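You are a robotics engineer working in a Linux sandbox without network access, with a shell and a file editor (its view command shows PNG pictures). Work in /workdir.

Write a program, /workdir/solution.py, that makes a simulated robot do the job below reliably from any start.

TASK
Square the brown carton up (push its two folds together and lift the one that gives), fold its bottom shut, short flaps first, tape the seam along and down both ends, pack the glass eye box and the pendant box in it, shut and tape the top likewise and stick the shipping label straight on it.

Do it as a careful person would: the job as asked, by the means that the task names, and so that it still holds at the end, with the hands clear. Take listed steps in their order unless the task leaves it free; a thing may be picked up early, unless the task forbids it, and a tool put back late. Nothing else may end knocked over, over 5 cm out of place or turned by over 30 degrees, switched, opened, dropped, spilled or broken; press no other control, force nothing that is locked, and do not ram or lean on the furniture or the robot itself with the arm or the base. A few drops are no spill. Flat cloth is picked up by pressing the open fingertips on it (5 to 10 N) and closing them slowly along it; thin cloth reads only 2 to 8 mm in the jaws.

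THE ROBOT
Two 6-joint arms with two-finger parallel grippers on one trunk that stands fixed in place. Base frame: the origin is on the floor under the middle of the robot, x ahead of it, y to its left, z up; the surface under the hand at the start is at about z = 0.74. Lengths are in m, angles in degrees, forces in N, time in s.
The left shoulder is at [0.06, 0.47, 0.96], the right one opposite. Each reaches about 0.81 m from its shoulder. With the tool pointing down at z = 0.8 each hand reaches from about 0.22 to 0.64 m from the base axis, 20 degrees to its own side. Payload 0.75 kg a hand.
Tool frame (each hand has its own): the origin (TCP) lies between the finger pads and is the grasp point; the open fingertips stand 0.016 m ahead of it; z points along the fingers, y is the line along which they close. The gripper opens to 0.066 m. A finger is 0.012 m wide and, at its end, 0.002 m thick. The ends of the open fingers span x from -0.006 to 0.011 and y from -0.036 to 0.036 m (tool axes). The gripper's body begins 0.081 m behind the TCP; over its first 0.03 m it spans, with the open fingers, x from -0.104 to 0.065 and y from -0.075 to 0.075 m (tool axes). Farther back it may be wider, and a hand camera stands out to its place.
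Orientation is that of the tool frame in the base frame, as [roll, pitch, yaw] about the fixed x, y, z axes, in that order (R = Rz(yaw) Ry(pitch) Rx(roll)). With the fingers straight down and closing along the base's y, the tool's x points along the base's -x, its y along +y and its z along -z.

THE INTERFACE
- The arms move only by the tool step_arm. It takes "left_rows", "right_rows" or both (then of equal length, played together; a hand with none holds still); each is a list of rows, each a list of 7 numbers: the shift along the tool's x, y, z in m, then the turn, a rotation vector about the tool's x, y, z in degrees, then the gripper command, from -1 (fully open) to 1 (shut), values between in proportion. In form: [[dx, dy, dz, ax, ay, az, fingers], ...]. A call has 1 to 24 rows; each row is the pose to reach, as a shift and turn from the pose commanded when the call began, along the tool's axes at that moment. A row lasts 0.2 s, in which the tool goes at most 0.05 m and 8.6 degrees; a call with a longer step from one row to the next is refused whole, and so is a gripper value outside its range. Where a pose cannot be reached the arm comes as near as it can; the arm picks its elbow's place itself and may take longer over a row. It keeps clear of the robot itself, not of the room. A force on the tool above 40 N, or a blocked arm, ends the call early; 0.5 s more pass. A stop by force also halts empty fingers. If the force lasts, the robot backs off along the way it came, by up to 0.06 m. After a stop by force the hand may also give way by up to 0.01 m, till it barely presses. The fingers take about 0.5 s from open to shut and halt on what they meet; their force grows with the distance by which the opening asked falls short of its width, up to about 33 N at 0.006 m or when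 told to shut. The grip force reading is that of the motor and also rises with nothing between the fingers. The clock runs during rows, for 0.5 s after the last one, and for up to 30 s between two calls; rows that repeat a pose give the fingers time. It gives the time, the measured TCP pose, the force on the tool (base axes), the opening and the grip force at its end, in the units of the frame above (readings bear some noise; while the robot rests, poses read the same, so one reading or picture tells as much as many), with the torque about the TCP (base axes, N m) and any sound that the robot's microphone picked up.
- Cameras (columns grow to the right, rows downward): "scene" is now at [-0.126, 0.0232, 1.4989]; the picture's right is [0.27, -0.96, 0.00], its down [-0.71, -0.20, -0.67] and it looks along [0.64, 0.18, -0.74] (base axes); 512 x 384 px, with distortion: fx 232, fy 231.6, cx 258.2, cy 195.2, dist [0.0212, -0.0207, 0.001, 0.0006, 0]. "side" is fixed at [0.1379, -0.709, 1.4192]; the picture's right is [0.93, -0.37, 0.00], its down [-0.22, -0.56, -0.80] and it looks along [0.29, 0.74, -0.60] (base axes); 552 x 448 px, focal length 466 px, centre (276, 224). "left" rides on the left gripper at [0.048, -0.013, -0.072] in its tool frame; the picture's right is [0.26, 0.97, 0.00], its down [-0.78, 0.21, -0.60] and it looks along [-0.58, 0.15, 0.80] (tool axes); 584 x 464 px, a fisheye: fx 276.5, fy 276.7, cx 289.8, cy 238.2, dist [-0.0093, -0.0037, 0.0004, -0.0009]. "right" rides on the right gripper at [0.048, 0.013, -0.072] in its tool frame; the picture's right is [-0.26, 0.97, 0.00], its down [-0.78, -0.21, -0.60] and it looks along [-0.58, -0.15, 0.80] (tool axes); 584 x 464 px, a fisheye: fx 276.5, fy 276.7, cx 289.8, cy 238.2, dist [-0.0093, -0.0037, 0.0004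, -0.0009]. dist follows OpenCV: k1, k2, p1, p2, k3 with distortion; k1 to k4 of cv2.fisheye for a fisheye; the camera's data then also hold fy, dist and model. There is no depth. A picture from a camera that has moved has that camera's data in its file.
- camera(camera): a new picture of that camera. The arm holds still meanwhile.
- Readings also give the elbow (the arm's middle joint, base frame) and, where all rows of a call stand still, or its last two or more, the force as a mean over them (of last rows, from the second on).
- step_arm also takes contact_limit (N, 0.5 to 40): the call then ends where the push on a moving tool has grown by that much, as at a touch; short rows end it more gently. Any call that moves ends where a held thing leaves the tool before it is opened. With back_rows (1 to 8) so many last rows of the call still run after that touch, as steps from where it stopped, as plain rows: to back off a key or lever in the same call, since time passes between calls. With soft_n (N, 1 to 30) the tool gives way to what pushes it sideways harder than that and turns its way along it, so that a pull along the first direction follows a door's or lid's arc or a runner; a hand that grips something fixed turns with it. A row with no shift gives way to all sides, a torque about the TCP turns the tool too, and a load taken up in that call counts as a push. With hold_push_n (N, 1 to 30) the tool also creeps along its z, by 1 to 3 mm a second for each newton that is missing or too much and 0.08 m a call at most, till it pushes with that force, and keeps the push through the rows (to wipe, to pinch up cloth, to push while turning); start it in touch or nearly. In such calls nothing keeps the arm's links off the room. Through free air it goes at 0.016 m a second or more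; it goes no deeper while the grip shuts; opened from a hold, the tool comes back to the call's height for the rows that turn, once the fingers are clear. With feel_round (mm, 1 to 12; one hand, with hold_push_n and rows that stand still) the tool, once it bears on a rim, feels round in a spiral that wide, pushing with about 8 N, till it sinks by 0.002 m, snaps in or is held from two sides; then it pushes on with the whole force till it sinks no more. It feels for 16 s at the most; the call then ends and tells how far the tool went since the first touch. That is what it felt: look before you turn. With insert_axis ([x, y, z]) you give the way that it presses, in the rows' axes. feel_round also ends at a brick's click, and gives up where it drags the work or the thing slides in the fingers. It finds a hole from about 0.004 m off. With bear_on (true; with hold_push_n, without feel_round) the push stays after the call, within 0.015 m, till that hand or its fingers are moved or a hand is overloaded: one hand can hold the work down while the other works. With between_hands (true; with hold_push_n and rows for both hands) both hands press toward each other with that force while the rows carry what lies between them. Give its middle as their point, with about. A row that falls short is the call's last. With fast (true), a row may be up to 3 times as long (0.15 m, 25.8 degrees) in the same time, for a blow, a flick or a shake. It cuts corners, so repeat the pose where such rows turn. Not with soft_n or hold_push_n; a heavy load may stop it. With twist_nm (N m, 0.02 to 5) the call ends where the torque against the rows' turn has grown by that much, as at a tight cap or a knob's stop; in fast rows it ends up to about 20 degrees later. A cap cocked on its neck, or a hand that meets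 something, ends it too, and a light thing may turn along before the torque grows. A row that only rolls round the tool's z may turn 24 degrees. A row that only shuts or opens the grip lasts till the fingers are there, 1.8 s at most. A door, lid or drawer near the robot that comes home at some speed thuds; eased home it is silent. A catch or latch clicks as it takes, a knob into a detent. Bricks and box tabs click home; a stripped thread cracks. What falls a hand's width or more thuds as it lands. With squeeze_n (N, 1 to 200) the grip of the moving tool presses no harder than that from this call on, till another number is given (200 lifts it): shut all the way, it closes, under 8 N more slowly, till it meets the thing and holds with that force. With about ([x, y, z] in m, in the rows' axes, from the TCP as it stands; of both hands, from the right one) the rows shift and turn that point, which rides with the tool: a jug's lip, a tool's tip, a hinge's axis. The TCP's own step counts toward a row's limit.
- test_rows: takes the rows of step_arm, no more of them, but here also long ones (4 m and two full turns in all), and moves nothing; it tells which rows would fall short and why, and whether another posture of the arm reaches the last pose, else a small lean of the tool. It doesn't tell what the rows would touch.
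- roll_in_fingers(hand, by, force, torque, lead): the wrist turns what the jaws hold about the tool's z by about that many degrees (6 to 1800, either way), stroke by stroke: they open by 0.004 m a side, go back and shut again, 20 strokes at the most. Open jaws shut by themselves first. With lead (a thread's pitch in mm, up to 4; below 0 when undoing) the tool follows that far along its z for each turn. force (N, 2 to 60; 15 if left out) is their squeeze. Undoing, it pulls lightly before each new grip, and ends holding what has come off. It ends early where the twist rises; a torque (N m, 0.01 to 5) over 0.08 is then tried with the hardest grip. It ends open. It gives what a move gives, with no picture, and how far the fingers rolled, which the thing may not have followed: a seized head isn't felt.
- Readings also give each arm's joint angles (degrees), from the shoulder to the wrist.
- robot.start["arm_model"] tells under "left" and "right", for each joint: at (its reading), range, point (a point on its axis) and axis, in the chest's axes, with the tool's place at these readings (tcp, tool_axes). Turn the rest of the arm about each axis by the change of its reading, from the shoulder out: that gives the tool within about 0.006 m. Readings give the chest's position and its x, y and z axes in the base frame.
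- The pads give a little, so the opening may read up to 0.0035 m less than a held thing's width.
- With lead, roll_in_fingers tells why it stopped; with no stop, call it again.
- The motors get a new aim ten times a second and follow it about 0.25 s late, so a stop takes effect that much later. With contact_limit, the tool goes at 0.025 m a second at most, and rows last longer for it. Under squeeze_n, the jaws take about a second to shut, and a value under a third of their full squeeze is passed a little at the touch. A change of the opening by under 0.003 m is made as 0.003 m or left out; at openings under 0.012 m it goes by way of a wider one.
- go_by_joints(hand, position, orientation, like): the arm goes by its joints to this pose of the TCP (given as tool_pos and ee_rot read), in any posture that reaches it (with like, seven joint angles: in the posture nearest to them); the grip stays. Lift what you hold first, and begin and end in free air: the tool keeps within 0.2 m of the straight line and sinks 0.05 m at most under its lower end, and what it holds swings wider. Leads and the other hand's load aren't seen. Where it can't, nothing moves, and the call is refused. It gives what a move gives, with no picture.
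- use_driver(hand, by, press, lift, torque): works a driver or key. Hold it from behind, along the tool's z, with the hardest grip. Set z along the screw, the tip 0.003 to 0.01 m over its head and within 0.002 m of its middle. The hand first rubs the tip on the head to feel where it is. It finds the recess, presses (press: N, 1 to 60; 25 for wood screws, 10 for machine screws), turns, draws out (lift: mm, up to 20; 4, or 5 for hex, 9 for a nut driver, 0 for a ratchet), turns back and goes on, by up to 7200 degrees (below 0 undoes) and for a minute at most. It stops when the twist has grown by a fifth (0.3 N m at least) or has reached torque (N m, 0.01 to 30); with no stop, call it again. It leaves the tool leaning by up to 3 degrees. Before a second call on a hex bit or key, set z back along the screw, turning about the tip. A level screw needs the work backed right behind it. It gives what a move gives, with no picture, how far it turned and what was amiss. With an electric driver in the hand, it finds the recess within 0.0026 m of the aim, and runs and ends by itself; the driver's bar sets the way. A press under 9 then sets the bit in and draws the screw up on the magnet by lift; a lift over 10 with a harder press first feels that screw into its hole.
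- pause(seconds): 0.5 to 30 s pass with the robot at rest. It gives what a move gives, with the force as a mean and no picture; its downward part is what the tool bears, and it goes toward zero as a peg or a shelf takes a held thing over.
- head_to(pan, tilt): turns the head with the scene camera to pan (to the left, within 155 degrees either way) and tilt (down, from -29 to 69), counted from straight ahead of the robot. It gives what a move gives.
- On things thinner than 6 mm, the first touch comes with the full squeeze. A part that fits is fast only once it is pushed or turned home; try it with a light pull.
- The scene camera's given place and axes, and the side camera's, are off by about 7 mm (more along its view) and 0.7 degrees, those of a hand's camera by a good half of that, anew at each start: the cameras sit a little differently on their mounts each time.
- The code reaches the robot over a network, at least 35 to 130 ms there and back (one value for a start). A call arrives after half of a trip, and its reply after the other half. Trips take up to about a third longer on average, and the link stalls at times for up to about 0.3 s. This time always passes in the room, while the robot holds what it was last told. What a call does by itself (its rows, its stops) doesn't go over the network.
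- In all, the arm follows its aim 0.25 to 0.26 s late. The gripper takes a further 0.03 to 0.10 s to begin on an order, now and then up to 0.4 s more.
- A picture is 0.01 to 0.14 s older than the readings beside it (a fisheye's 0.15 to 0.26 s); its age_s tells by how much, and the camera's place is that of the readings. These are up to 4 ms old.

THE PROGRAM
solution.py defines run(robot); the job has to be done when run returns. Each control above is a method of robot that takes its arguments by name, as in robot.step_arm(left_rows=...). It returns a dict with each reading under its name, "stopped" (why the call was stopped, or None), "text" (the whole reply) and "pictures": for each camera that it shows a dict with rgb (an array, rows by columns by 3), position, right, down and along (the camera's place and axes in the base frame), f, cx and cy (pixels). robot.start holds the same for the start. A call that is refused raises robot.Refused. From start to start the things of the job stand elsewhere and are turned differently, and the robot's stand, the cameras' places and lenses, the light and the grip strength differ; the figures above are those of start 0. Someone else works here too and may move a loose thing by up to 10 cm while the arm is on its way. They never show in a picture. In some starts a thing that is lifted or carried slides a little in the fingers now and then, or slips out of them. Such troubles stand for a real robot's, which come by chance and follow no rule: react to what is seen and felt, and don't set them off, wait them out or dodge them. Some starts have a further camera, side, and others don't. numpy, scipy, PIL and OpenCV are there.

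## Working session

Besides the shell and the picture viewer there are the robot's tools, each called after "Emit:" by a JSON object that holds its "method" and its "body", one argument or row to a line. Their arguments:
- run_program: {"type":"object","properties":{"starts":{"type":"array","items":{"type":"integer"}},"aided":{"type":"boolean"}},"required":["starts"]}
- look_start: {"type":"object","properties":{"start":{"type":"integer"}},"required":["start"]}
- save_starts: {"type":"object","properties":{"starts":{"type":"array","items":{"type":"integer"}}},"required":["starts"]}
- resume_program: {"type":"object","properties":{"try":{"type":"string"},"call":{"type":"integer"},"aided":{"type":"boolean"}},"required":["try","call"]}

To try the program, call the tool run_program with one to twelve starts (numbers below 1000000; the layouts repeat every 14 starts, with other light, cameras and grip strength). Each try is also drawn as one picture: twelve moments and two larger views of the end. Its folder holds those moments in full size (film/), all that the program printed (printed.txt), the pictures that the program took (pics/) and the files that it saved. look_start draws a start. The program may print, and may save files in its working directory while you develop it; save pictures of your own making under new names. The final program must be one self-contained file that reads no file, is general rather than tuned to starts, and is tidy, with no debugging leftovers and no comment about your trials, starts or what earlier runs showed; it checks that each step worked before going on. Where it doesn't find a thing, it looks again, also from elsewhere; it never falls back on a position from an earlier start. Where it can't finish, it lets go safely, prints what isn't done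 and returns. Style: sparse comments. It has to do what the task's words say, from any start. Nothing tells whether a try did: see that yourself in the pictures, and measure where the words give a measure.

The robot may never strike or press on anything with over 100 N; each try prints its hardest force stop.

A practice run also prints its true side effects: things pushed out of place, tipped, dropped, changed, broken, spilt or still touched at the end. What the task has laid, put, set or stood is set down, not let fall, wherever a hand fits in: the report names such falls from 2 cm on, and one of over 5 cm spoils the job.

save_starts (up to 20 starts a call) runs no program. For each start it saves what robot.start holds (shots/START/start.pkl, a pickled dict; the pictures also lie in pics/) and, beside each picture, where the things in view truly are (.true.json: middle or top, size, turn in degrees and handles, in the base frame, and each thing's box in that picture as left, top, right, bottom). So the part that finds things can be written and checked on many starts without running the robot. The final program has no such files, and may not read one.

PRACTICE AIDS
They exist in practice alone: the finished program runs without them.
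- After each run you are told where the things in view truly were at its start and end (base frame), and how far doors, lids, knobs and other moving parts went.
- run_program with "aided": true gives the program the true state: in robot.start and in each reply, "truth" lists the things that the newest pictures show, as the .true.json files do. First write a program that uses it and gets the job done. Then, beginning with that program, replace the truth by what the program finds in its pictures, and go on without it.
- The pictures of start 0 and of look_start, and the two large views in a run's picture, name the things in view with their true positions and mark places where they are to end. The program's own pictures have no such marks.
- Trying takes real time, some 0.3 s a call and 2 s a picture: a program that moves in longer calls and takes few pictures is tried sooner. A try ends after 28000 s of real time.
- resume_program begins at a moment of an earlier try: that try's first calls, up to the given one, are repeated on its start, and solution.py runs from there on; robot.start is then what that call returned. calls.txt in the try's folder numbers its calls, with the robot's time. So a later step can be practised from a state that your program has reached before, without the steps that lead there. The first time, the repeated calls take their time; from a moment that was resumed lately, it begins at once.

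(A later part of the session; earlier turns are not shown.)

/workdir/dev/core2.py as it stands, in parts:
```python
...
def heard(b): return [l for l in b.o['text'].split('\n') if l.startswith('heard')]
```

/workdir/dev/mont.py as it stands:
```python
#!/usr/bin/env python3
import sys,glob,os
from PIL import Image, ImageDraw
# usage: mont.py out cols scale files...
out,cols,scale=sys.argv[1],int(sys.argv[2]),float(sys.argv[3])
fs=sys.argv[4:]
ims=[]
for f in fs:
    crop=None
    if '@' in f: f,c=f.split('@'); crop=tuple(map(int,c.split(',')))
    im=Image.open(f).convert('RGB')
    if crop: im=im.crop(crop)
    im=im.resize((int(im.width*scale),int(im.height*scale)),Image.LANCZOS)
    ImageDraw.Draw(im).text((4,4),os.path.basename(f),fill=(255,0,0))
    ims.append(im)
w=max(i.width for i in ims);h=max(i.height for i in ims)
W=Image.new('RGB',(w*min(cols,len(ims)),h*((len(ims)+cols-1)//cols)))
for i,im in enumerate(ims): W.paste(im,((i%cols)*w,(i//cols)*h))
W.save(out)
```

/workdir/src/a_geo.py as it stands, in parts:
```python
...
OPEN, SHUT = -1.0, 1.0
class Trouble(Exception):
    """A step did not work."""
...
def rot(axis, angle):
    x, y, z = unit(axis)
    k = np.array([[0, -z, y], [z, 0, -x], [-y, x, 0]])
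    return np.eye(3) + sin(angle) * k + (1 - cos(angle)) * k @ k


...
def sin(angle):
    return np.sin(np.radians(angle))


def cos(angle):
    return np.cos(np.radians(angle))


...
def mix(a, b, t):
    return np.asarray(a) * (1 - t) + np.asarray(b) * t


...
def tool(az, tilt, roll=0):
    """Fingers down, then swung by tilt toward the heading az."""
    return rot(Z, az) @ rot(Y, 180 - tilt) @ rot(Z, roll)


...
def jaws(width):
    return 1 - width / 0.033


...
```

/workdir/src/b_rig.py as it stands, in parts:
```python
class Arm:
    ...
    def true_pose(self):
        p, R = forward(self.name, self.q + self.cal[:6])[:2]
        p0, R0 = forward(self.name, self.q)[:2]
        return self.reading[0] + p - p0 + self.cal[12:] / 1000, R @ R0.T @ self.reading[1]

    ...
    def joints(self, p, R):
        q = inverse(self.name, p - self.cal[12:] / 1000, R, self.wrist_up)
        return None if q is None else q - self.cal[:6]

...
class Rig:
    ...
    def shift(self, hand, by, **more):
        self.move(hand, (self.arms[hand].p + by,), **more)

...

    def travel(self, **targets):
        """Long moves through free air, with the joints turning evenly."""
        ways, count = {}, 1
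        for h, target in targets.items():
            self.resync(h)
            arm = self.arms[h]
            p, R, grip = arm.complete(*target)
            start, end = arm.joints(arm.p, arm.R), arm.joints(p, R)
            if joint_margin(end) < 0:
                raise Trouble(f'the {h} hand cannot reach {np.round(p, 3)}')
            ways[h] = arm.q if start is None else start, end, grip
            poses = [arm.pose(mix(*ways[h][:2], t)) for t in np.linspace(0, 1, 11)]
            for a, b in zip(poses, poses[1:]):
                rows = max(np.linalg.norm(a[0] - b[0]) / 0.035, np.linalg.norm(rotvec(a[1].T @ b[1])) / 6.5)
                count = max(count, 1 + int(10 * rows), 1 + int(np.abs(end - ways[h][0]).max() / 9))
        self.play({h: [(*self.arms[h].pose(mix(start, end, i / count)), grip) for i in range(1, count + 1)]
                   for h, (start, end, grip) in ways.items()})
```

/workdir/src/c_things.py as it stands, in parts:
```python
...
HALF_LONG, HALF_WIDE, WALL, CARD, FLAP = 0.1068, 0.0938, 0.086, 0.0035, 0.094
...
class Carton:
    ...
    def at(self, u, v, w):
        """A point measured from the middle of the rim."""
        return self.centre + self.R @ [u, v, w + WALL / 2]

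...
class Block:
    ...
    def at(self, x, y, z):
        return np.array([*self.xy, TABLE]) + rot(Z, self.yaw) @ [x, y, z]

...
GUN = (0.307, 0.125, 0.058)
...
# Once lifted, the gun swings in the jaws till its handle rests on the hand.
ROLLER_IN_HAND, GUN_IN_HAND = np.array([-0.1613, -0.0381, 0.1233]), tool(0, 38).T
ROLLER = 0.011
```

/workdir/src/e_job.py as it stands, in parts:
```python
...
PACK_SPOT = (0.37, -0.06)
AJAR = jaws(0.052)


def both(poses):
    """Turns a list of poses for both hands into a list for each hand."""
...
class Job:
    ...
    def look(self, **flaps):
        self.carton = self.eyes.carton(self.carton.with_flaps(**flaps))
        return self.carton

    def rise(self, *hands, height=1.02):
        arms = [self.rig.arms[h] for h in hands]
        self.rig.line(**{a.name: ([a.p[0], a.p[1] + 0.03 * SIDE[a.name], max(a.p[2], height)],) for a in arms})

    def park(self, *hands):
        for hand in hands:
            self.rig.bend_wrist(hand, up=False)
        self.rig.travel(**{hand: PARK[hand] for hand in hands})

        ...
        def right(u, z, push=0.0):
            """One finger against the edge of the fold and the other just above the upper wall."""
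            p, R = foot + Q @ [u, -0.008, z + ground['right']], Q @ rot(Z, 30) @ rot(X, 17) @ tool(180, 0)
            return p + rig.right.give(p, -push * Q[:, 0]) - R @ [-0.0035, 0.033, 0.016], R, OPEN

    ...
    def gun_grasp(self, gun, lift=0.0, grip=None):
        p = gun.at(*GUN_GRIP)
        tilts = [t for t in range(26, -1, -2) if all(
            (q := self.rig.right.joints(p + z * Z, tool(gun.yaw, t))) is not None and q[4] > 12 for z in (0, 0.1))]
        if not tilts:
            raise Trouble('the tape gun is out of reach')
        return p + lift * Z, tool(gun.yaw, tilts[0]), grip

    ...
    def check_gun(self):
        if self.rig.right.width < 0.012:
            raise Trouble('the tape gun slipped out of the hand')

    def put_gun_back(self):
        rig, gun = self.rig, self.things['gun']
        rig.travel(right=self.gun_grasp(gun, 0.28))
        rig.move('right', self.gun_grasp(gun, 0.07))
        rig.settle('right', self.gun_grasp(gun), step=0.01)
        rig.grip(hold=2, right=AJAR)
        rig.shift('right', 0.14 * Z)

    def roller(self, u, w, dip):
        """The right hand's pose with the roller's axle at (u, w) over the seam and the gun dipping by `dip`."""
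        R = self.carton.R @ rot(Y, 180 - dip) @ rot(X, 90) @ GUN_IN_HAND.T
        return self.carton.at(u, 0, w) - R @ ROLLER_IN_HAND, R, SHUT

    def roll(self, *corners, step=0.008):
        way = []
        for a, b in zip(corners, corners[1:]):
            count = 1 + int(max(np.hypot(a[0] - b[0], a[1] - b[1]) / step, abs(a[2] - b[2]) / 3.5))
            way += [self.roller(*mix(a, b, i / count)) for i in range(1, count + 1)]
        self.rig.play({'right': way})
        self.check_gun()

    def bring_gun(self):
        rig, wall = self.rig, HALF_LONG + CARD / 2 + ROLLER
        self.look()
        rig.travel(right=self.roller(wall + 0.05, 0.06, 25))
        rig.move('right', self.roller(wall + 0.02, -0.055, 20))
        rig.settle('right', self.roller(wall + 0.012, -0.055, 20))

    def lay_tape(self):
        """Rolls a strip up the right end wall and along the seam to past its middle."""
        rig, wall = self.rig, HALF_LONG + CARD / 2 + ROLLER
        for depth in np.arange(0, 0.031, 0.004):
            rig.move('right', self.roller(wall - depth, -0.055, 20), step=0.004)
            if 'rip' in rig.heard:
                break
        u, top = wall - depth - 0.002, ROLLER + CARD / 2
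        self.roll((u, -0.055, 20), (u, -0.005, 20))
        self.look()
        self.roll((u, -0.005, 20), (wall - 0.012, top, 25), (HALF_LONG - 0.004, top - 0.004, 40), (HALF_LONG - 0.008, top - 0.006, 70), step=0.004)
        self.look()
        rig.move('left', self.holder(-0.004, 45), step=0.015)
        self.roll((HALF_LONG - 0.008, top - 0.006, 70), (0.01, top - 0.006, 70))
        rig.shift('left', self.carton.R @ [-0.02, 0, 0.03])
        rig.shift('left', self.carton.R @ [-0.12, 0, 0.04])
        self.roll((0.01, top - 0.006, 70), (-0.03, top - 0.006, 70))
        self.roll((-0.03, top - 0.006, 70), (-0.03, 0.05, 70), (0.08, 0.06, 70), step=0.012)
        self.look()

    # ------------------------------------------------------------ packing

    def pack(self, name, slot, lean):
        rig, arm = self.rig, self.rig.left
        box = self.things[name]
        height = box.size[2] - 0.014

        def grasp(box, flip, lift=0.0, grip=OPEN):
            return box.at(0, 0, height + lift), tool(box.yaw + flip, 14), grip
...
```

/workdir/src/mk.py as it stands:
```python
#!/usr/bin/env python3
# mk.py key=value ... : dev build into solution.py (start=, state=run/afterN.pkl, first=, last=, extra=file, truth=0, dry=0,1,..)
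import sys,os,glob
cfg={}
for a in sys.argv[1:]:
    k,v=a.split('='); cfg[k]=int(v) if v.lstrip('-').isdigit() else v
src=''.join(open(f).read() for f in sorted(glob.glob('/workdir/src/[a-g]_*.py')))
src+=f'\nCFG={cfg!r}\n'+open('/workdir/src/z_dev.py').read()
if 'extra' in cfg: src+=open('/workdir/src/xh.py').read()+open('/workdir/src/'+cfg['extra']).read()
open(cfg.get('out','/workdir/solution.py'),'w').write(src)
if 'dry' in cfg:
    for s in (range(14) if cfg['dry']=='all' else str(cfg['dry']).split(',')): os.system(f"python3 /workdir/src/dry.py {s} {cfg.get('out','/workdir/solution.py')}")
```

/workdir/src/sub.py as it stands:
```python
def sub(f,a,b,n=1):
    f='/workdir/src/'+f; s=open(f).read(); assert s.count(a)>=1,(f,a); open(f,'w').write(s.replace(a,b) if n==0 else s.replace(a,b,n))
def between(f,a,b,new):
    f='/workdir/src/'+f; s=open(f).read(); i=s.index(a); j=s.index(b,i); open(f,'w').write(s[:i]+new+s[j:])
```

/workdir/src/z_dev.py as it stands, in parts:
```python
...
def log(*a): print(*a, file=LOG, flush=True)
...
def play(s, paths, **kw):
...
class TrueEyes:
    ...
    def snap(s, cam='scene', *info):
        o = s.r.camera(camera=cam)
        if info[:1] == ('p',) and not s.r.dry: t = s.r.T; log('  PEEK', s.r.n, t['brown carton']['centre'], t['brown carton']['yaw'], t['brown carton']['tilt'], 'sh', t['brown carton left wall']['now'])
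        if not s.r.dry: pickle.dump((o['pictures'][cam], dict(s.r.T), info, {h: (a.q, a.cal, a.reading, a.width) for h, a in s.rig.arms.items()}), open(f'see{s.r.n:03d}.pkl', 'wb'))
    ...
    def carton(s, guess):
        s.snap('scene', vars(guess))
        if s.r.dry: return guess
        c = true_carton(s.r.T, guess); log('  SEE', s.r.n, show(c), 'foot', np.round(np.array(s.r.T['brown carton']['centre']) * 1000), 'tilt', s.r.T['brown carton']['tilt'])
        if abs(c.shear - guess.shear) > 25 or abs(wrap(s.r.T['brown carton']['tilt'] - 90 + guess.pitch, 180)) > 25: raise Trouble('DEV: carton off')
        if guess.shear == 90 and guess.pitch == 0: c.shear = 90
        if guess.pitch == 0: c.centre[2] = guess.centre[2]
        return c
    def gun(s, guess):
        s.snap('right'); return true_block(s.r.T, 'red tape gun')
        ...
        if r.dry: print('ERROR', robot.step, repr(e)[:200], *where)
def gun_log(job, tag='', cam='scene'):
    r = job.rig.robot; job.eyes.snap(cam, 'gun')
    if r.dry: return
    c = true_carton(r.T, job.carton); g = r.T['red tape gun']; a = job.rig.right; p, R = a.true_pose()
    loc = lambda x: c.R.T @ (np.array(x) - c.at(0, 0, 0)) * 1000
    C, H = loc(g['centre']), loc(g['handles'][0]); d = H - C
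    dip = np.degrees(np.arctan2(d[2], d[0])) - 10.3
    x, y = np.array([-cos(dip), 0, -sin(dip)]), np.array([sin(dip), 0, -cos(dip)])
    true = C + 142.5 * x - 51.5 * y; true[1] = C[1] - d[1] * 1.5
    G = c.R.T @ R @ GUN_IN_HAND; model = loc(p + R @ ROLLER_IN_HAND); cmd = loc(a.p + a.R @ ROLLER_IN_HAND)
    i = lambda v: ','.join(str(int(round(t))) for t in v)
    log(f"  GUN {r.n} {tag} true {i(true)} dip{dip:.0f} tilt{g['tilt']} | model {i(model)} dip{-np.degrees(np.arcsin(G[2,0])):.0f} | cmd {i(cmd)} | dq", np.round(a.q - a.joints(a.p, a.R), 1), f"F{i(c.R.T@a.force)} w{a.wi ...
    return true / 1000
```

```bash
cd /workdir; d=$(ls -dt runs/*/|head -1); grep -E "GUN|ERR" $d/log.txt | sed 's/| dq \[\([^ ]*\|  *[^ ]*\) .*\] /\1 /; s/tilt[0-9]* //' | cut -c1-170;  python3 dev/mont.py tmp/m.png 2 1.2 $(ls $d/pics/*_side.png | tail -1)@120,100,552,400 $(ls $d/pics/*_left.png | head -1)@60,60,520,400
```

```text
  GUN 148  true 134,-3,-50 dip31 | model 131,14,-40 dip31 | cmd 132,18,-22  F7,5,-6 w21.6 c392,-74,876 az-45 F89 K90 
  GUN 151 press true 121,0,-55 dip35 | model 115,16,-39 dip33 | cmd 95,21,-20 -1.7 F11,5,-5 w21.6 c392,-74,876 az-45 F89 K90 
  GUN 154 press true 119,1,-50 dip34 | model 115,15,-37 dip32 | cmd 95,21,-16 -1.6 F10,6,-5 w21.6 c392,-74,876 az-45 F89 K90 
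  GUN 157 press true 120,0,-46 dip34 | model 114,16,-32 dip33 | cmd 95,21,-12 -1.5 F10,6,-6 w21.6 c392,-74,876 az-45 F89 K90 
  GUN 160 press true 120,0,-41 dip34 | model 115,16,-28 dip33 | cmd 96,20,-8 -1.4 F9,5,-5 w21.6 c392,-72,876 az-45 F89 K90 heard: rip
  GUN 162 up true 120,-1,-24 dip35 | model 114,15,-11 dip33 | cmd 96,20,13 -1.3 F4,1,-7 w21.6 c392,-72,876 az-45 F89 K90 
  GUN 164 up true 120,0,-9 dip35 | model 114,16,7 dip33 | cmd 96,20,30 -1.3 F4,2,-6 w21.6 c392,-72,876 az-45 F89 K90 
  GUN 166 up true 111,1,11 dip33 | model 107,16,24 dip31 | cmd 96,20,38 -0.8 F5,3,-5 w21.6 c392,-72,876 az-45 F89 K90 heard: rip
  GUN 168 corner true 112,3,13 dip38 | model 104,17,29 dip36 | cmd 100,20,44 -0.1 F2,1,-8 w21.6 c392,-72,876 az-45 F89 K90 
  GUN 170 corner true 114,1,7 dip53 | model 103,16,20 dip51 | cmd 93,20,34 -0.7 F6,6,-2 w21.6 c392,-72,876 az-45 F89 K90 
  GUN 172 top true 112,2,8 dip75 | model 99,16,17 dip73 | cmd 89,20,29 -0.6 F5,6,-2 w21.6 c392,-72,876 az-45 F89 K90 
  GUN 174 top true 112,2,9 dip79 | model 96,17,19 dip76 | cmd 55,20,28 -2.7 F9,4,2 w21.9 c392,-72,876 az-45 F89 K90 
  GUN 177 top true 115,5,6 dip88 | model 74,20,23 dip78 | cmd 20,20,28 -3.2 F10,4,4 w23.2 c392,-72,876 az-45 F90 K90 
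  GUN 181 top true 44,11,14 dip72 | model 31,20,27 dip69 | cmd 32,21,28 -0.1 F2,5,2 w21.6 c344,-26,876 az-44 F90 K90 heard: rip
  GUN 183 lift true 47,10,33 dip73 | model 33,16,46 dip70 | cmd 32,21,52 -0. F-1,-2,-6 w21.6 c344,-26,876 az-44 F90 K90 
  GUN 185 lift true 50,11,48 dip74 | model 33,17,62 dip70 | cmd 32,21,72 -0. F0,-5,-6 w21.6 c344,-26,876 az-44 F90 K90 
  GUN 187 back true 77,10,51 dip73 | model 64,17,63 dip71 | cmd 62,20,72  F-1,-4,-7 w21.6 c344,-26,876 az-44 F90 K90 
  GUN 189 back true 111,7,49 dip73 | model 96,15,64 dip70 | cmd 92,20,72 -0.2 F-2,-5,-6 w21.6 c344,-26,876 az-44 F90 K90 
  GUN 191 back true 140,8,61 dip73 | model 126,15,74 dip70 | cmd 122,19,82 -0.2 F-2,-5,-8 w21.6 c344,-26,876 az-44 F90 K90 heard: snap
  GUN 193 away true 288,40,112 dip66 | model 275,51,132 dip61 | cmd 269,55,142 -0.2 F-5,-5,-8 w21.6 c344,-26,876 az-44 F90 K90 
```

View /workdir/tmp/m.png

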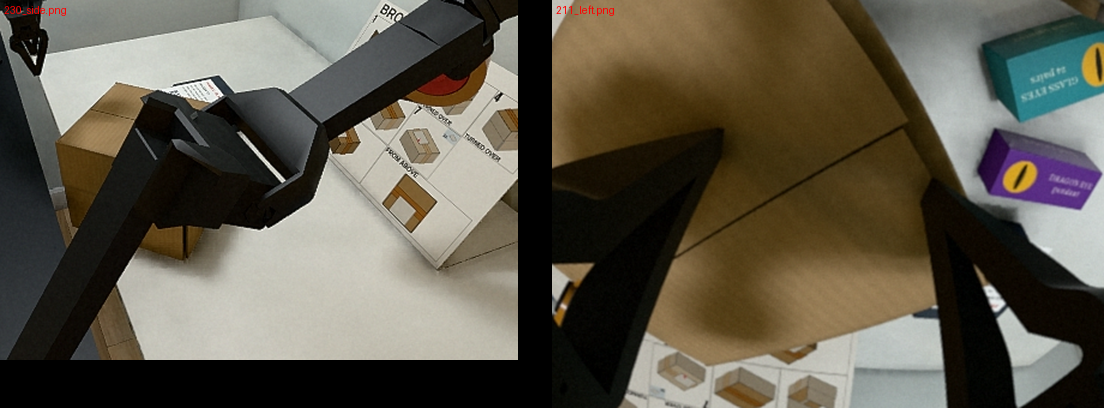

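```bash
cd /workdir
cd src; python3 - <<'E'
from sub import *
between('e_job.py','    def roller(self, u, w, dip):','    # ------------------------------------------------------------ packing','''    def roller(self, u, w, dip):
        """The right hand's pose with the roller's axle at (u, w) over the seam and the gun dipping by `dip`."""
        R = self.carton.R @ rot(Y, 180 - dip) @ rot(X, 90) @ GUN_IN_HAND.T
        sag = mix(self.sag[WALL_DIP], self.sag[TOP_DIP], (dip - WALL_DIP) / (TOP_DIP - WALL_DIP))
        return self.carton.at(u, 0, w) - R @ self.nose - sag, R, SHUT

    def roll(self, *corners, step=0.008):
        way = []
        for a, b in zip((self.corner, *corners), corners):
            count = 1 + int(max(np.hypot(a[0] - b[0], a[1] - b[1]) / step, abs(a[2] - b[2]) / 2.5))
            way += [self.roller(*mix(a, b, i / count)) for i in range(1, count + 1)]
        self.corner = corners[-1]
        self.rig.play({'right': way})
        self.check_gun()

    def weigh_gun(self):
        """Notes how far the roller hangs off its aim."""
        arm = self.rig.right
        p, R = arm.true_pose()
        self.sag[self.corner[2]] = p - arm.p + (R - arm.R) @ self.nose
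        self.roll(self.corner)

    def bring_gun(self):
        rig = self.rig
        self.nose, self.sag = ROLLER_IN_HAND, dict.fromkeys((WALL_DIP, TOP_DIP), -0.012 * Z)
        self.corner = (0.12, 0.08, TOP_DIP)
        rig.travel(pace=0.5, right=self.roller(*self.corner))
        self.roll((0.09, 0.05, TOP_DIP))
        self.look()
        p, R = rig.right.true_pose()
        self.nose = R.T @ (self.eyes.roller(self.carton, p + R @ self.nose) - p)
        self.weigh_gun()
        self.roll((ON_WALL + 0.035, 0.04, 50), (ON_WALL + 0.025, -0.048, WALL_DIP), step=0.014)
        self.roll((ON_WALL + 0.015, -0.045, WALL_DIP))
        self.weigh_gun()

    def lay_tape(self):
        """Rolls a strip up the right end wall and along the seam to past its middle."""
        rig, pressed = self.rig, ON_WALL - 0.026
        for w in np.arange(-0.046, -0.025, 0.004):
            self.roll((ON_WALL + 0.004, w, WALL_DIP), step=0.012)
            self.roll((pressed, w, WALL_DIP), step=0.012)
            self.peek('press')
            if 'rip' in rig.heard:
                break
        else:
            raise Trouble('the tape did not take on the end wall')
        self.roll((pressed, 0.004, WALL_DIP), (pressed, ON_TOP + 0.008, 42), step=0.005)
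        self.peek('hop')
        self.roll((pressed, ON_TOP - 0.006, 52), step=0.005)
        self.peek('down')
        self.roll((pressed - 0.015, ON_TOP - 0.007, TOP_DIP), (0.025, ON_TOP - 0.007, TOP_DIP))
        self.peek('top')
        rig.shift('left', self.carton.R @ [-0.01, 0, 0.03])
        rig.shift('left', self.carton.R @ [-0.12, 0, 0.06])
        self.roll((-0.03, ON_TOP - 0.007, TOP_DIP))
        self.peek('end')
        self.roll((-0.03, 0.05, TOP_DIP), (0.10, 0.06, TOP_DIP), step=0.012)
        if 'snap' not in rig.heard:
            raise Trouble('the tape did not tear off')
        self.roll((0.16, 0.11, 60), step=0.014)

''')
sub('e_job.py',"AJAR = jaws(0.052)\n","AJAR = jaws(0.052)\nWALL_DIP, TOP_DIP = 30, 70\nON_WALL, ON_TOP = HALF_LONG + CARD / 2 + ROLLER, CARD / 2 + ROLLER\n")
sub('b_rig.py','def travel(self, **targets):','def travel(self, pace=1.0, **targets):')
sub('b_rig.py',"count = max(count, 1 + int(10 * rows), 1 + int(np.abs(end - ways[h][0]).max() / 9))","count = max(count, 1 + int(max(10 * rows, np.abs(end - ways[h][0]).max() / 9) / pace))")
sub('e_job.py',"rig.travel(right=self.gun_grasp(gun, 0.28))","rig.travel(pace=0.5, right=self.gun_grasp(gun, 0.28))")
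sub('c_things.py',"np.array([-0.1613, -0.0381, 0.1233])","np.array([-0.1613, -0.0381, 0.1233])")
sub('z_dev.py',"    def gun(s, guess):","""    def roller(s, carton, guess):
        s.snap('scene', 'gun')
        return guess if s.r.dry else carton.at(*true_roller(s.r.T, carton)[0] / 1000)
    def gun(s, guess):""")
between('z_dev.py',"    C, H = loc(g['centre'])","    G = c.R.T","    true, dip = true_roller(r.T, c)\n")
sub('z_dev.py',"def gun_log(","""def true_roller(T, c):
    g = T['red tape gun']; loc = lambda x: c.R.T @ (np.array(x) - c.at(0, 0, 0)) * 1000
    C, H = loc(g['centre']), loc(g['handles'][0]); d = H - C
    dip = np.degrees(np.arctan2(d[2], d[0])) - 10.3
    x, y = np.array([-cos(dip), 0, -sin(dip)]), np.array([sin(dip), 0, -cos(dip)])
    true = C + 142.5 * x - 51.5 * y; true[1] = C[1] - d[1] * 1.5
    return true, dip
def _peek(job, tag=''):
    h = job.rig.heard; gun_log(job, tag); job.rig.heard = h
Job.peek = _peek
def gun_log(""")
sub('z_dev.py',"model = loc(p + R @ ROLLER_IN_HAND); cmd = loc(a.p + a.R @ ROLLER_IN_HAND)","nose = getattr(job, 'nose', ROLLER_IN_HAND); model = loc(p + R @ nose); cmd = loc(a.p + a.R @ nose)")
between('z_dev.py','''    log(f"  GUN {r.n}''',"    return true / 1000",'''    log(f"  GUN {r.n} {tag} true {i(true)} dip{dip:.0f} | model {i(model)} | cmd {i(cmd)} | j1 {(a.q - a.joints(a.p, a.R))[0]:.1f} F{i(c.R.T@a.force)} w{a.width*1000:.1f} c{i(c.centre[:2]*1000)} az{c.az:.0f} F{c.flaps['F']:.0f} K{c.flaps['K']:.0f}", job.rig.heard[7:30])
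''')
E
cat > x1.py <<'E'
def extra(job):
    rig=job.rig; c=job.carton; job.park('left'); job.rise('right')
    p=c.at(0.24,-0.04,0.10); R=tool(c.az+150,35); rig.travel(right=(p,R,OPEN)); job.eyes.snap('right'); job.eyes.snap('scene')
    job.park('right'); job.eyes.snap('side')
E
python3 mk.py start=0 state=071_start0/after7.pkl last=10 extra=x1.py quiet=999 dry=0 | cut -c1-400
```

```text
[0] calls 179 t 164 
  10:put_gun_back: R table=-1@169
```

Emit:
{"method": "resume_program", "body": {
  "try": "071_start0",
  "call": 137,
  "aided": true
}}

```text
start 0: the program ran to its end; ended at 280 s after 33 calls; force stops 0; side effects: parcel gun is still touched; picture: runs/080_start0/film.png
truly, at the start (base frame, m): brown carton middle [0.412, -0.028, 0.742], turned -90.0 degrees; glass eye box middle [0.297, 0.156, 0.765], turned -52.0 degrees; brown carton inside top [0.375, -0.028, 0.836], turned -90.0 degrees; pendant box middle [0.402, 0.206, 0.76], turned 94.0 degrees; shipping label middle [0.51, 0.18, 0.815], turned -90.0 degrees; brown carton left bottom flap middle [0.326, -0.015, 0.749], turned to 0.0 degrees (shut 90.0, open 0.0); brown carton front bottom flap middle [0.322, -0.028, 0.742], turned to 0.0 degrees (shut 90.0, open 0.0); brown carton left wall middle [0.412, -0.015, 0.749], turned to 2.0 degrees (shut 90.0, open 0.0); brown carton back bottom flap middle [0.322, -0.212, 0.752], turned to 0.0 degrees (shut 90.0, open 0.0); brown carton back wall middle [0.412, -0.212, 0.752], turned to 178.0 degrees (shut 90.0, open 0.0); brown carton right bottom flap middle [0.326, -0.225, 0.745], turned to -0.0 degrees (shut 90.0, open 0.0); brown carton left top flap middle [0.498, -0.015, 0.749], turned to 0.0 degrees (shut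 90.0, open 0.0); brown carton front top flap middle [0.502, -0.028, 0.742], turned to 0.0 degrees (shut 90.0, open 0.0); brown carton right wall middle [0.412, -0.225, 0.745], turned to 2.0 degrees (shut 90.0, open 0.0); brown carton back top flap middle [0.502, -0.212, 0.752], turned to 0.0 degrees (shut 90.0, open 0.0); brown carton right top flap middle [0.498, -0.225, 0.745], turned to -0.0 degrees (shut 90.0, open 0.0)
truly, at the end (base frame, m): brown carton middle [0.325, -0.137, 0.876], turned -45.0 degrees; glass eye box middle [0.297, 0.156, 0.765], turned -52.0 degrees; brown carton inside top [0.392, -0.07, 0.914], turned -45.0 degrees; pendant box middle [0.402, 0.206, 0.76], turned 94.0 degrees; shipping label middle [0.51, 0.18, 0.815], turned -90.0 degrees; red tape gun middle [0.537, -0.209, 1.101], turned 150.0 degrees; brown carton left wall middle [0.318, 0.005, 0.876], turned to 88.9 degrees (shut 90.0, open 0.0); brown carton left bottom flap middle [0.35, -0.029, 0.916], turned to 89.7 degrees (shut 90.0, open 0.0); brown carton front bottom flap middle [0.358, -0.103, 0.92], turned to 89.6 degrees (shut 90.0, open 0.0); brown carton back bottom flap middle [0.428, -0.039, 0.92], turned to 89.8 degrees (shut 90.0, open 0.0); brown carton left top flap middle [0.318, 0.005, 0.79], turned to 0.0 degrees (shut 90.0, open 0.0); brown carton back wall middle [0.461, -0.006, 0.876], turned to 91.1 degrees (shut 90.0, open 0.0); brown carton right bottom flap middle [0.436, -0.113, 0.916], turned to 89.7 degrees (shut 90.0, open 0.0); brown carton right wall middle [0.469, -0.147, 0.876], turned to 88.9 degrees (shut 90.0, open 0.0); brown carton front top flap middle [0.326, -0.135, 0.786], turned to 2.0 degrees (shut 90.0, open 0.0); brown carton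 back top flap middle [0.462, -0.005, 0.786], turned to -1.0 degrees (shut 90.0, open 0.0)
truly, parts that move: brown carton left bottom flap turns from 90 (shut) to 0 (open) degrees: 0 at the start, 0 to 92.9 on the way, 89.7 at the end; brown carton front bottom flap turns from 90 (shut) to 0 (open) degrees: 0 at the start, -0.8 to 90.4 on the way, 89.6 at the end; brown carton left wall turns from 90 (shut) to 0 (open) degrees: 2 at the start, 2 to 89.8 on the way, 88.9 at the end; brown carton back bottom flap turns from 90 (shut) to 0 (open) degrees: 0 at the start, -4.4 to 90.3 on the way, 89.8 at the end; brown carton back wall turns from 90 (shut) to 0 (open) degrees: 178 at the start, 90.2 to 178 on the way, 91.1 at the end; brown carton right bottom flap turns from 90 (shut) to 0 (open) degrees: -0 at the start, -0 to 99.2 on the way, 89.7 at the end; brown carton left top flap turns from 90 (shut) to 0 (open) degrees: 0 at the start, 0 to 0 on the way, 0 at the end; brown carton front top flap turns from 90 (shut) to 0 (open) degrees: 0 at the start, -3.7 to 3.9 on the way, 2 at the end
```

```bash
cd /workdir; d=$(ls -dt runs/*/|head -1); W=170 ./lg "GUN|ERR|SAVED";  python3 dev/mont.py tmp/m.png 2 1.2 $(ls $d/pics/*_side.png | tail -1)@120,100,552,400 $(ls $d/pics/*_right.png | tail -1)@60,60,520,400
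```

```text
/workdir/runs/080_start0/
SAVED after8 call 147
  GUN 150 press true 119,-7,-53 dip34 | model 117,-3,-49 | cmd 94,2,-28 | j1 -1.9 F10,5,-5 w21.6 c393,-74 az-45 F89 K90 
  GUN 153 press true 120,-5,-49 dip35 | model 116,-2,-44 | cmd 94,2,-24 | j1 -1.8 F12,6,-4 w21.6 c393,-74 az-45 F89 K90 
  GUN 156 press true 120,-7,-47 dip35 | model 116,-3,-41 | cmd 95,1,-20 | j1 -1.7 F11,5,-6 w21.6 c393,-72 az-45 F89 K90 
  GUN 159 press true 119,-8,-41 dip34 | model 116,-4,-36 | cmd 95,2,-16 | j1 -1.7 F10,5,-5 w21.6 c392,-72 az-45 F89 K90 rip
  GUN 161 hop true 104,-2,17 dip46 | model 98,0,23 | cmd 95,2,37 | j1 0.1 F5,6,-4 w21.6 c392,-72 az-45 F89 K90 rip, rip
  GUN 163 down true 102,-5,13 dip53 | model 98,1,16 | cmd 94,3,21 | j1 -0.5 F5,4,-1 w21.6 c392,-72 az-45 F90 K90 
  GUN 165 top true 25,-6,14 dip70 | model 25,1,13 | cmd 25,4,18 | j1 -0.1 F2,5,0 w21.6 c392,-72 az-45 F90 K90 
  GUN 169 end true -31,-6,14 dip70 | model -30,0,13 | cmd -29,2,18 | j1 -0.1 F1,5,0 w21.6 c393,-71 az-45 F90 K90 snap
ERROR Trouble('the tape did not tear off') lay_tape:930ls: cannot access 'runs/080_start0//pics/*_side.png': No such file or directory
ls: cannot access 'runs/080_start0//pics/*_right.png': No such file or directory
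Traceback (most recent call last):
  File "/workdir/dev/mont.py", line 11, in <module>
    im=Image.open(f).convert('RGB')
       ~~~~~~~~~~^^^
FileNotFoundError: [Errno 2] No such file or directory: ''
```

View /workdir/tmp/m.png

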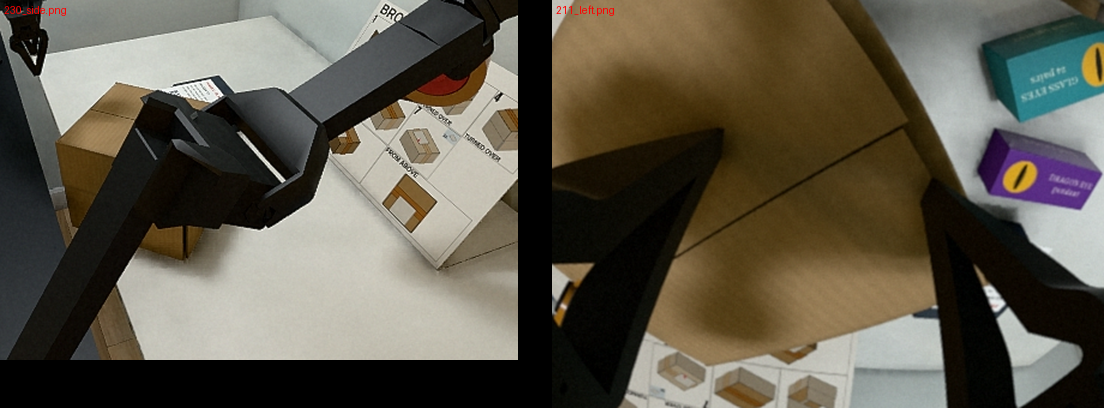

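```bash
cd /workdir; d=runs/080_start0; ls $d/pics/*.png | tail -5; python3 dev/mont.py tmp/m.png 3 3 $(for f in $(ls $d/pics/*_scene.png | tail -3); do echo $f@275,140,405,260; done)
```

```text
runs/080_start0/pics/194_scene.png
runs/080_start0/pics/196_scene.png
runs/080_start0/pics/198_scene.png
runs/080_start0/pics/200_scene.png
runs/080_start0/pics/204_scene.png
```

View /workdir/tmp/m.png

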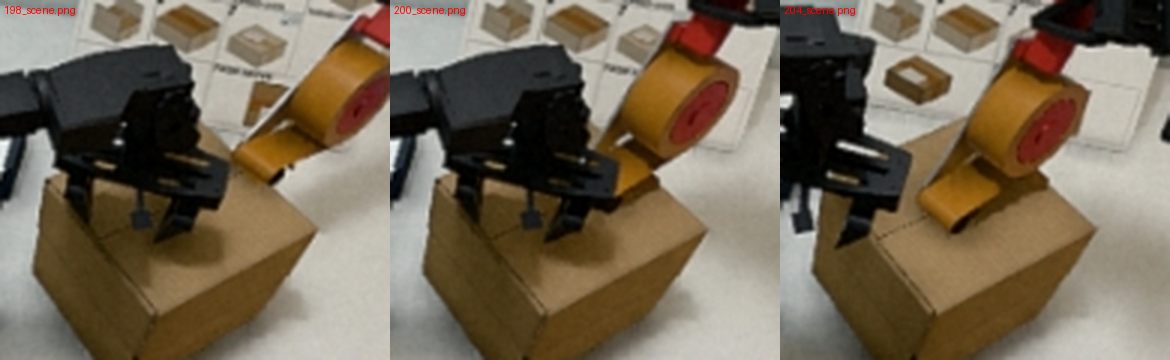

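```bash
cd /workdir
cd src; python3 - <<'E'
from sub import *
sub('e_job.py',"WALL_DIP, TOP_DIP = 30, 70","WALL_DIP, TOP_DIP = 30, 75")
sub('e_job.py',"ON_TOP - 0.006, 52","ON_TOP - 0.011, 55")
sub('e_job.py',"ON_TOP - 0.007","ON_TOP - 0.013",0)
E
python3 mk.py start=0 state=071_start0/after7.pkl last=10 extra=x1.py quiet=999 dry=0 | cut -c1-400
```

```text
[0] calls 179 t 165 
  10:put_gun_back: R table=-1@169
```

Emit:
{"method": "resume_program", "body": {
  "try": "071_start0",
  "call": 137,
  "aided": true
}}

```text
start 0: the program ran to its end; ended at 317 s after 51 calls; force stops 0; side effects: none; picture: runs/081_start0/film.png
truly, at the start (base frame, m): brown carton middle [0.412, -0.028, 0.742], turned -90.0 degrees; glass eye box middle [0.297, 0.156, 0.765], turned -52.0 degrees; brown carton inside top [0.375, -0.028, 0.836], turned -90.0 degrees; pendant box middle [0.402, 0.206, 0.76], turned 94.0 degrees; shipping label middle [0.51, 0.18, 0.815], turned -90.0 degrees; brown carton left bottom flap middle [0.326, -0.015, 0.749], turned to 0.0 degrees (shut 90.0, open 0.0); brown carton front bottom flap middle [0.322, -0.028, 0.742], turned to 0.0 degrees (shut 90.0, open 0.0); brown carton left wall middle [0.412, -0.015, 0.749], turned to 2.0 degrees (shut 90.0, open 0.0); brown carton back bottom flap middle [0.322, -0.212, 0.752], turned to 0.0 degrees (shut 90.0, open 0.0); brown carton back wall middle [0.412, -0.212, 0.752], turned to 178.0 degrees (shut 90.0, open 0.0); brown carton right bottom flap middle [0.326, -0.225, 0.745], turned to -0.0 degrees (shut 90.0, open 0.0); brown carton left top flap middle [0.498, -0.015, 0.749], turned to 0.0 degrees (shut 90.0, open 0.0); brown carton front top flap middle [0.502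, -0.028, 0.742], turned to 0.0 degrees (shut 90.0, open 0.0); brown carton right wall middle [0.412, -0.225, 0.745], turned to 2.0 degrees (shut 90.0, open 0.0); brown carton back top flap middle [0.502, -0.212, 0.752], turned to 0.0 degrees (shut 90.0, open 0.0); brown carton right top flap middle [0.498, -0.225, 0.745], turned to -0.0 degrees (shut 90.0, open 0.0)
truly, at the end (base frame, m): brown carton middle [0.326, -0.137, 0.876], turned -45.0 degrees; glass eye box middle [0.297, 0.156, 0.765], turned -52.0 degrees; brown carton inside top [0.392, -0.07, 0.914], turned -45.0 degrees; pendant box middle [0.402, 0.206, 0.76], turned 94.0 degrees; shipping label middle [0.51, 0.18, 0.815], turned -90.0 degrees; brown carton front bottom flap middle [0.359, -0.104, 0.92], turned to 89.6 degrees (shut 90.0, open 0.0); brown carton right bottom flap middle [0.436, -0.113, 0.916], turned to 90.0 degrees (shut 90.0, open 0.0); brown carton right wall middle [0.469, -0.146, 0.876], turned to 88.9 degrees (shut 90.0, open 0.0); brown carton front top flap middle [0.327, -0.136, 0.786], turned to 1.9 degrees (shut 90.0, open 0.0); brown carton left bottom flap middle [0.35, -0.029, 0.916], turned to 90.0 degrees (shut 90.0, open 0.0); brown carton back bottom flap middle [0.428, -0.039, 0.919], turned to 90.2 degrees (shut 90.0, open 0.0); red tape gun middle [0.475, -0.425, 0.769], turned 10.0 degrees; brown carton right top flap middle [0.469, -0.147, 0.79], turned to -0.0 degrees (shut 90.0, open 0.0); brown carton left wall middle [0.318, 0.004, 0.876], turned to 88.9 degrees (shut 90.0, open 0.0); label feeder middle [0.536, 0.18, 0.777], turned -90.0 degrees; brown carton back wall middle [0.461, -0.005, 0.876], turned to 91.1 degrees (shut 90.0, open 0.0)
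truly, parts that move: brown carton left bottom flap turns from 90 (shut) to 0 (open) degrees: 0 at the start, 0 to 90 on the way, 90 at the end; brown carton front bottom flap turns from 90 (shut) to 0 (open) degrees: 0 at the start, 0 to 89.6 on the way, 89.6 at the end; brown carton left wall turns from 90 (shut) to 0 (open) degrees: 2 at the start, 2 to 89.2 on the way, 88.9 at the end; brown carton back bottom flap turns from 90 (shut) to 0 (open) degrees: 0 at the start, 0 to 90.3 on the way, 90.2 at the end; brown carton back wall turns from 90 (shut) to 0 (open) degrees: 178 at the start, 90.8 to 178 on the way, 91.1 at the end; brown carton right bottom flap turns from 90 (shut) to 0 (open) degrees: -0 at the start, -0 to 90 on the way, 90 at the end; brown carton left top flap turns from 90 (shut) to 0 (open) degrees: 0 at the start, 0 to 0 on the way, 0 at the end; brown carton front top flap turns from 90 (shut) to 0 (open) degrees: 0 at the start, 0 to 3.6 on the way, 1.9 at the end
```

```bash
cd /workdir; d=$(ls -dt runs/*/|head -1); W=170 ./lg "GUN|ERR|SAVED"; rm tmp/m.png; python3 dev/mont.py tmp/m.png 2 1.2 $(ls $d/pics/*_side.png | tail -1)@120,100,552,400 $(ls $d/pics/*_right.png | tail -1)@60,60,520,400
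```

```text
/workdir/runs/081_start0/
SAVED after8 call 147
  GUN 150 press true 120,-5,-53 dip34 | model 116,-1,-48 | cmd 93,3,-28 | j1 -1.9 F11,5,-5 w21.6 c392,-74 az-45 F89 K90 
  GUN 153 press true 119,-4,-48 dip34 | model 116,-1,-43 | cmd 93,3,-24 | j1 -1.8 F11,5,-5 w21.6 c392,-74 az-45 F89 K90 
  GUN 156 press true 120,-5,-48 dip35 | model 116,-2,-41 | cmd 94,3,-20 | j1 -1.7 F9,5,-6 w21.6 c392,-72 az-45 F89 K90 
  GUN 159 press true 119,-6,-43 dip35 | model 115,-3,-37 | cmd 94,3,-16 | j1 -1.7 F11,5,-6 w21.6 c392,-72 az-45 F89 K90 
  GUN 162 press true 119,-7,-39 dip35 | model 115,-2,-33 | cmd 94,3,-12 | j1 -1.7 F10,4,-6 w21.6 c392,-72 az-45 F90 K90 rip
  GUN 164 hop true 104,0,18 dip45 | model 98,1,25 | cmd 95,3,37 | j1 0.2 F4,5,-5 w21.6 c392,-72 az-45 F90 K90 rip, rip
  GUN 166 down true 100,-3,14 dip55 | model 97,1,15 | cmd 95,3,16 | j1 -0.4 F5,5,1 w21.6 c392,-72 az-45 F90 K90 
  GUN 168 top true 24,-6,14 dip74 | model 25,3,12 | cmd 27,2,11 | j1 -0.1 F1,4,3 w21.6 c392,-72 az-45 F90 K90 rip, rip
  GUN 172 end true -30,-5,13 dip74 | model -30,1,12 | cmd -27,1,11 | j1 -0.3 F1,5,1 w21.6 c393,-71 az-45 F90 K90 rip
SAVED after9 call 174
SAVED after10 call 181
```

View /workdir/tmp/m.png

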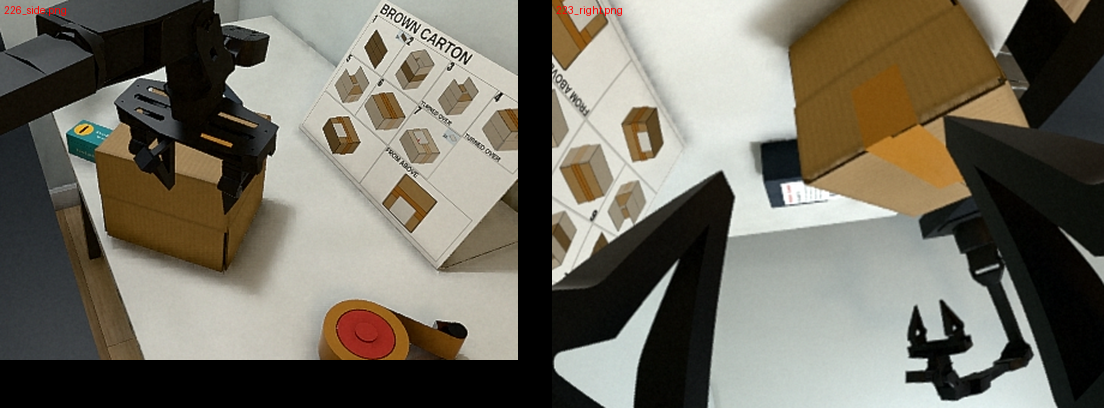

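```bash
cd /workdir
python3 dev/mont.py tmp/m.png 1 4 runs/081_start0/pics/223_right.png@280,90,420,230; cd src; python3 mk.py start=0 state=081_start0/after10.pkl last=15 extra=x1.py quiet=0 dry=0 | cut -c1-400; grep -E "^STEP|^[0-9]" ../tmp/dry/log.txt | sed -n 1,45p | cut -c1-110
```

```text
[0] calls 264 t 255 
  11:half_turn: hands=2@191 
  12:take_gun: R table=-2@218 
  15:put_gun_back: R table=-1@254
STEP 11 half_turn
182 114s l(294,25,972) e1,3,3 r1 F0,0,0 w66.0 r(491,-172,972) e-1,2,-5 r1 F0,0,0 w66.0 # rip snap 
183 115s l(298,21,912) e1,3,-9 r1 F0,0,0 w66.0 r(487,-168,912) e-2,0,-10 r1 F0,0,0 w66.0 # rip snap 
184 116s l(316,3,912) e2,0,-4 r1 F0,0,0 w66.0 r(469,-150,912) e-2,2,5 r1 F0,0,0 w66.0 # rip snap 
186 123s l(462,2,912) e2,0,-6 r0 F0,0,0 w66.0 r(308,-152,912) e-1,0,0 r0 F0,0,0 w66.0 # rip snap# rip snap 
188 125s l(480,20,912) e1,1,-5 r0 F0,0,0 w66.0 r(290,-170,912) e-2,-1,1 r0 F0,0,0 w66.0 # rip snap 
189 126s l(483,23,972) e1,1,13 r1 F0,0,0 w66.0 r(287,-173,972) e0,2,6 r1 F0,0,0 w66.0 # rip snap 
191 130s l(296,14,972) e-2,1,3 r1 F0,0,0 w66.0 r(474,-164,972) e1,0,-4 r1 F0,0,0 w66.0 # rip snap 
192 131s l(300,10,912) e0,3,-9 r1 F0,0,0 w66.0 r(470,-160,912) e-2,0,-10 r1 F0,0,0 w66.0 # rip snap 
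193 133s l(317,-7,912) e2,0,-4 r1 F0,0,0 w66.0 r(453,-143,912) e-2,2,5 r1 F0,0,0 w66.0 # rip snap 
195 140s l(453,-7,912) e2,0,-6 r0 F0,0,0 w66.0 r(317,-143,912) e0,1,1 r0 F0,0,0 w66.0 # rip snap# rip snap 
197 141s l(470,10,912) e1,1,-5 r0 F0,0,0 w66.0 r(300,-160,912) e-2,-1,1 r0 F0,0,0 w66.0 # rip snap 
198 142s l(474,14,972) e1,1,13 r1 F0,0,0 w66.0 r(296,-164,972) e0,2,6 r1 F0,0,0 w66.0 # rip snap 
200 144s r(296,-194,1020) e1,0,6 r1 F0,0,0 w66.0 # rip snap 
201 146s r(300,-330,1050) e0,0,5 r1 F0,0,0 w66.0 # rip snap 
202 150s l(334,-23,965) e-2,2,5 r0 F0,0,0 w66.0 # rip snap 
203 151s l(332,-21,989) e0,-1,-5 r1 F0,0,0 w66.0 # rip snap 
205 153s l(334,-23,953) e-1,0,6 r1 F0,0,0 w66.0 # rip snap 
206 154s l(334,-23,931) e-1,0,5 r1 F0,0,0 w66.0 # rip snap 
207 155s l(334,-23,926) e0,0,5 r1 F0,0,0 w66.0 # rip snap 
208 156s l(334,-23,920) e0,0,5 r1 F0,0,0 w66.0 # rip snap 
STEP 12 take_gun
209 156s r(300,-360,1050) e-3,-1,-1 r0 F0,0,0 w66.0 # rip snap 
210 158s r(417,-450,905) e-3,-1,-6 r1 F0,0,0 w52.0 # rip snap 
212 160s r(418,-449,805) e-5,0,-5 r1 F0,0,0 w52.0 # rip snap 
213 161s r(422,-449,809) e4,0,5 r1 F0,0,0 w52.0 # rip snap 
214 162s r(416,-449,802) e-5,1,-5 r1 F0,0,0 w52.0 # rip snap 
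215 163s r(422,-450,809) e4,-1,6 r1 F0,0,0 w52.0 # rip snap 
216 164s r(418,-449,765) e-5,0,-5 r1 F0,0,0 w52.0 # rip snap 
217 165s r(423,-449,769) e5,0,5 r1 F0,0,0 w52.0 # rip snap 
218 166s r(415,-449,761) e-5,0,-5 r1 F0,0,0 w52.0 # rip snap 
219 167s r(422,-449,768) e5,0,5 r1 F0,0,0 w52.0 # rip snap 
220 168s r(422,-449,768) e5,0,5 r1 F0,0,0 w22.0 # rip snap 
221 170s r(422,-449,808) e4,0,6 r1 F0,0,0 w22.0 # rip snap 
222 173s r(392,-449,1048) e0,0,6 r1 F0,0,0 w22.0 # rip snap 
STEP 13 bring_gun
225 185s r(535,-222,1197) e3,3,-2 r0 F0,0,0 w22.0 # rip snap# rip snap# rip snap 
226 187s r(513,-200,1167) e-3,1,3 r1 F0,0,0 w22.0 # rip snap 
229 189s r(516,-202,1152) e-1,-2,3 r0 F0,0,0 w22.0 # rip snap 
230 193s r(627,-313,952) e1,-1,-5 r0 F0,0,0 w22.0 # rip snap 
231 194s r(619,-306,955) e-1,2,6 r1 F0,0,0 w22.0 # rip snap 
232 195s r(619,-309,938) e-1,-1,-10 r1 F0,0,0 w22.0 # rip snap 
STEP 14 lay_tape
233 196s r(612,-301,937) e-1,2,6 r1 F0,0,0 w22.0 # rip snap 
234 197s r(590,-280,937) e-1,2,5 r1 F0,0,0 w22.0 # rip snap 
```

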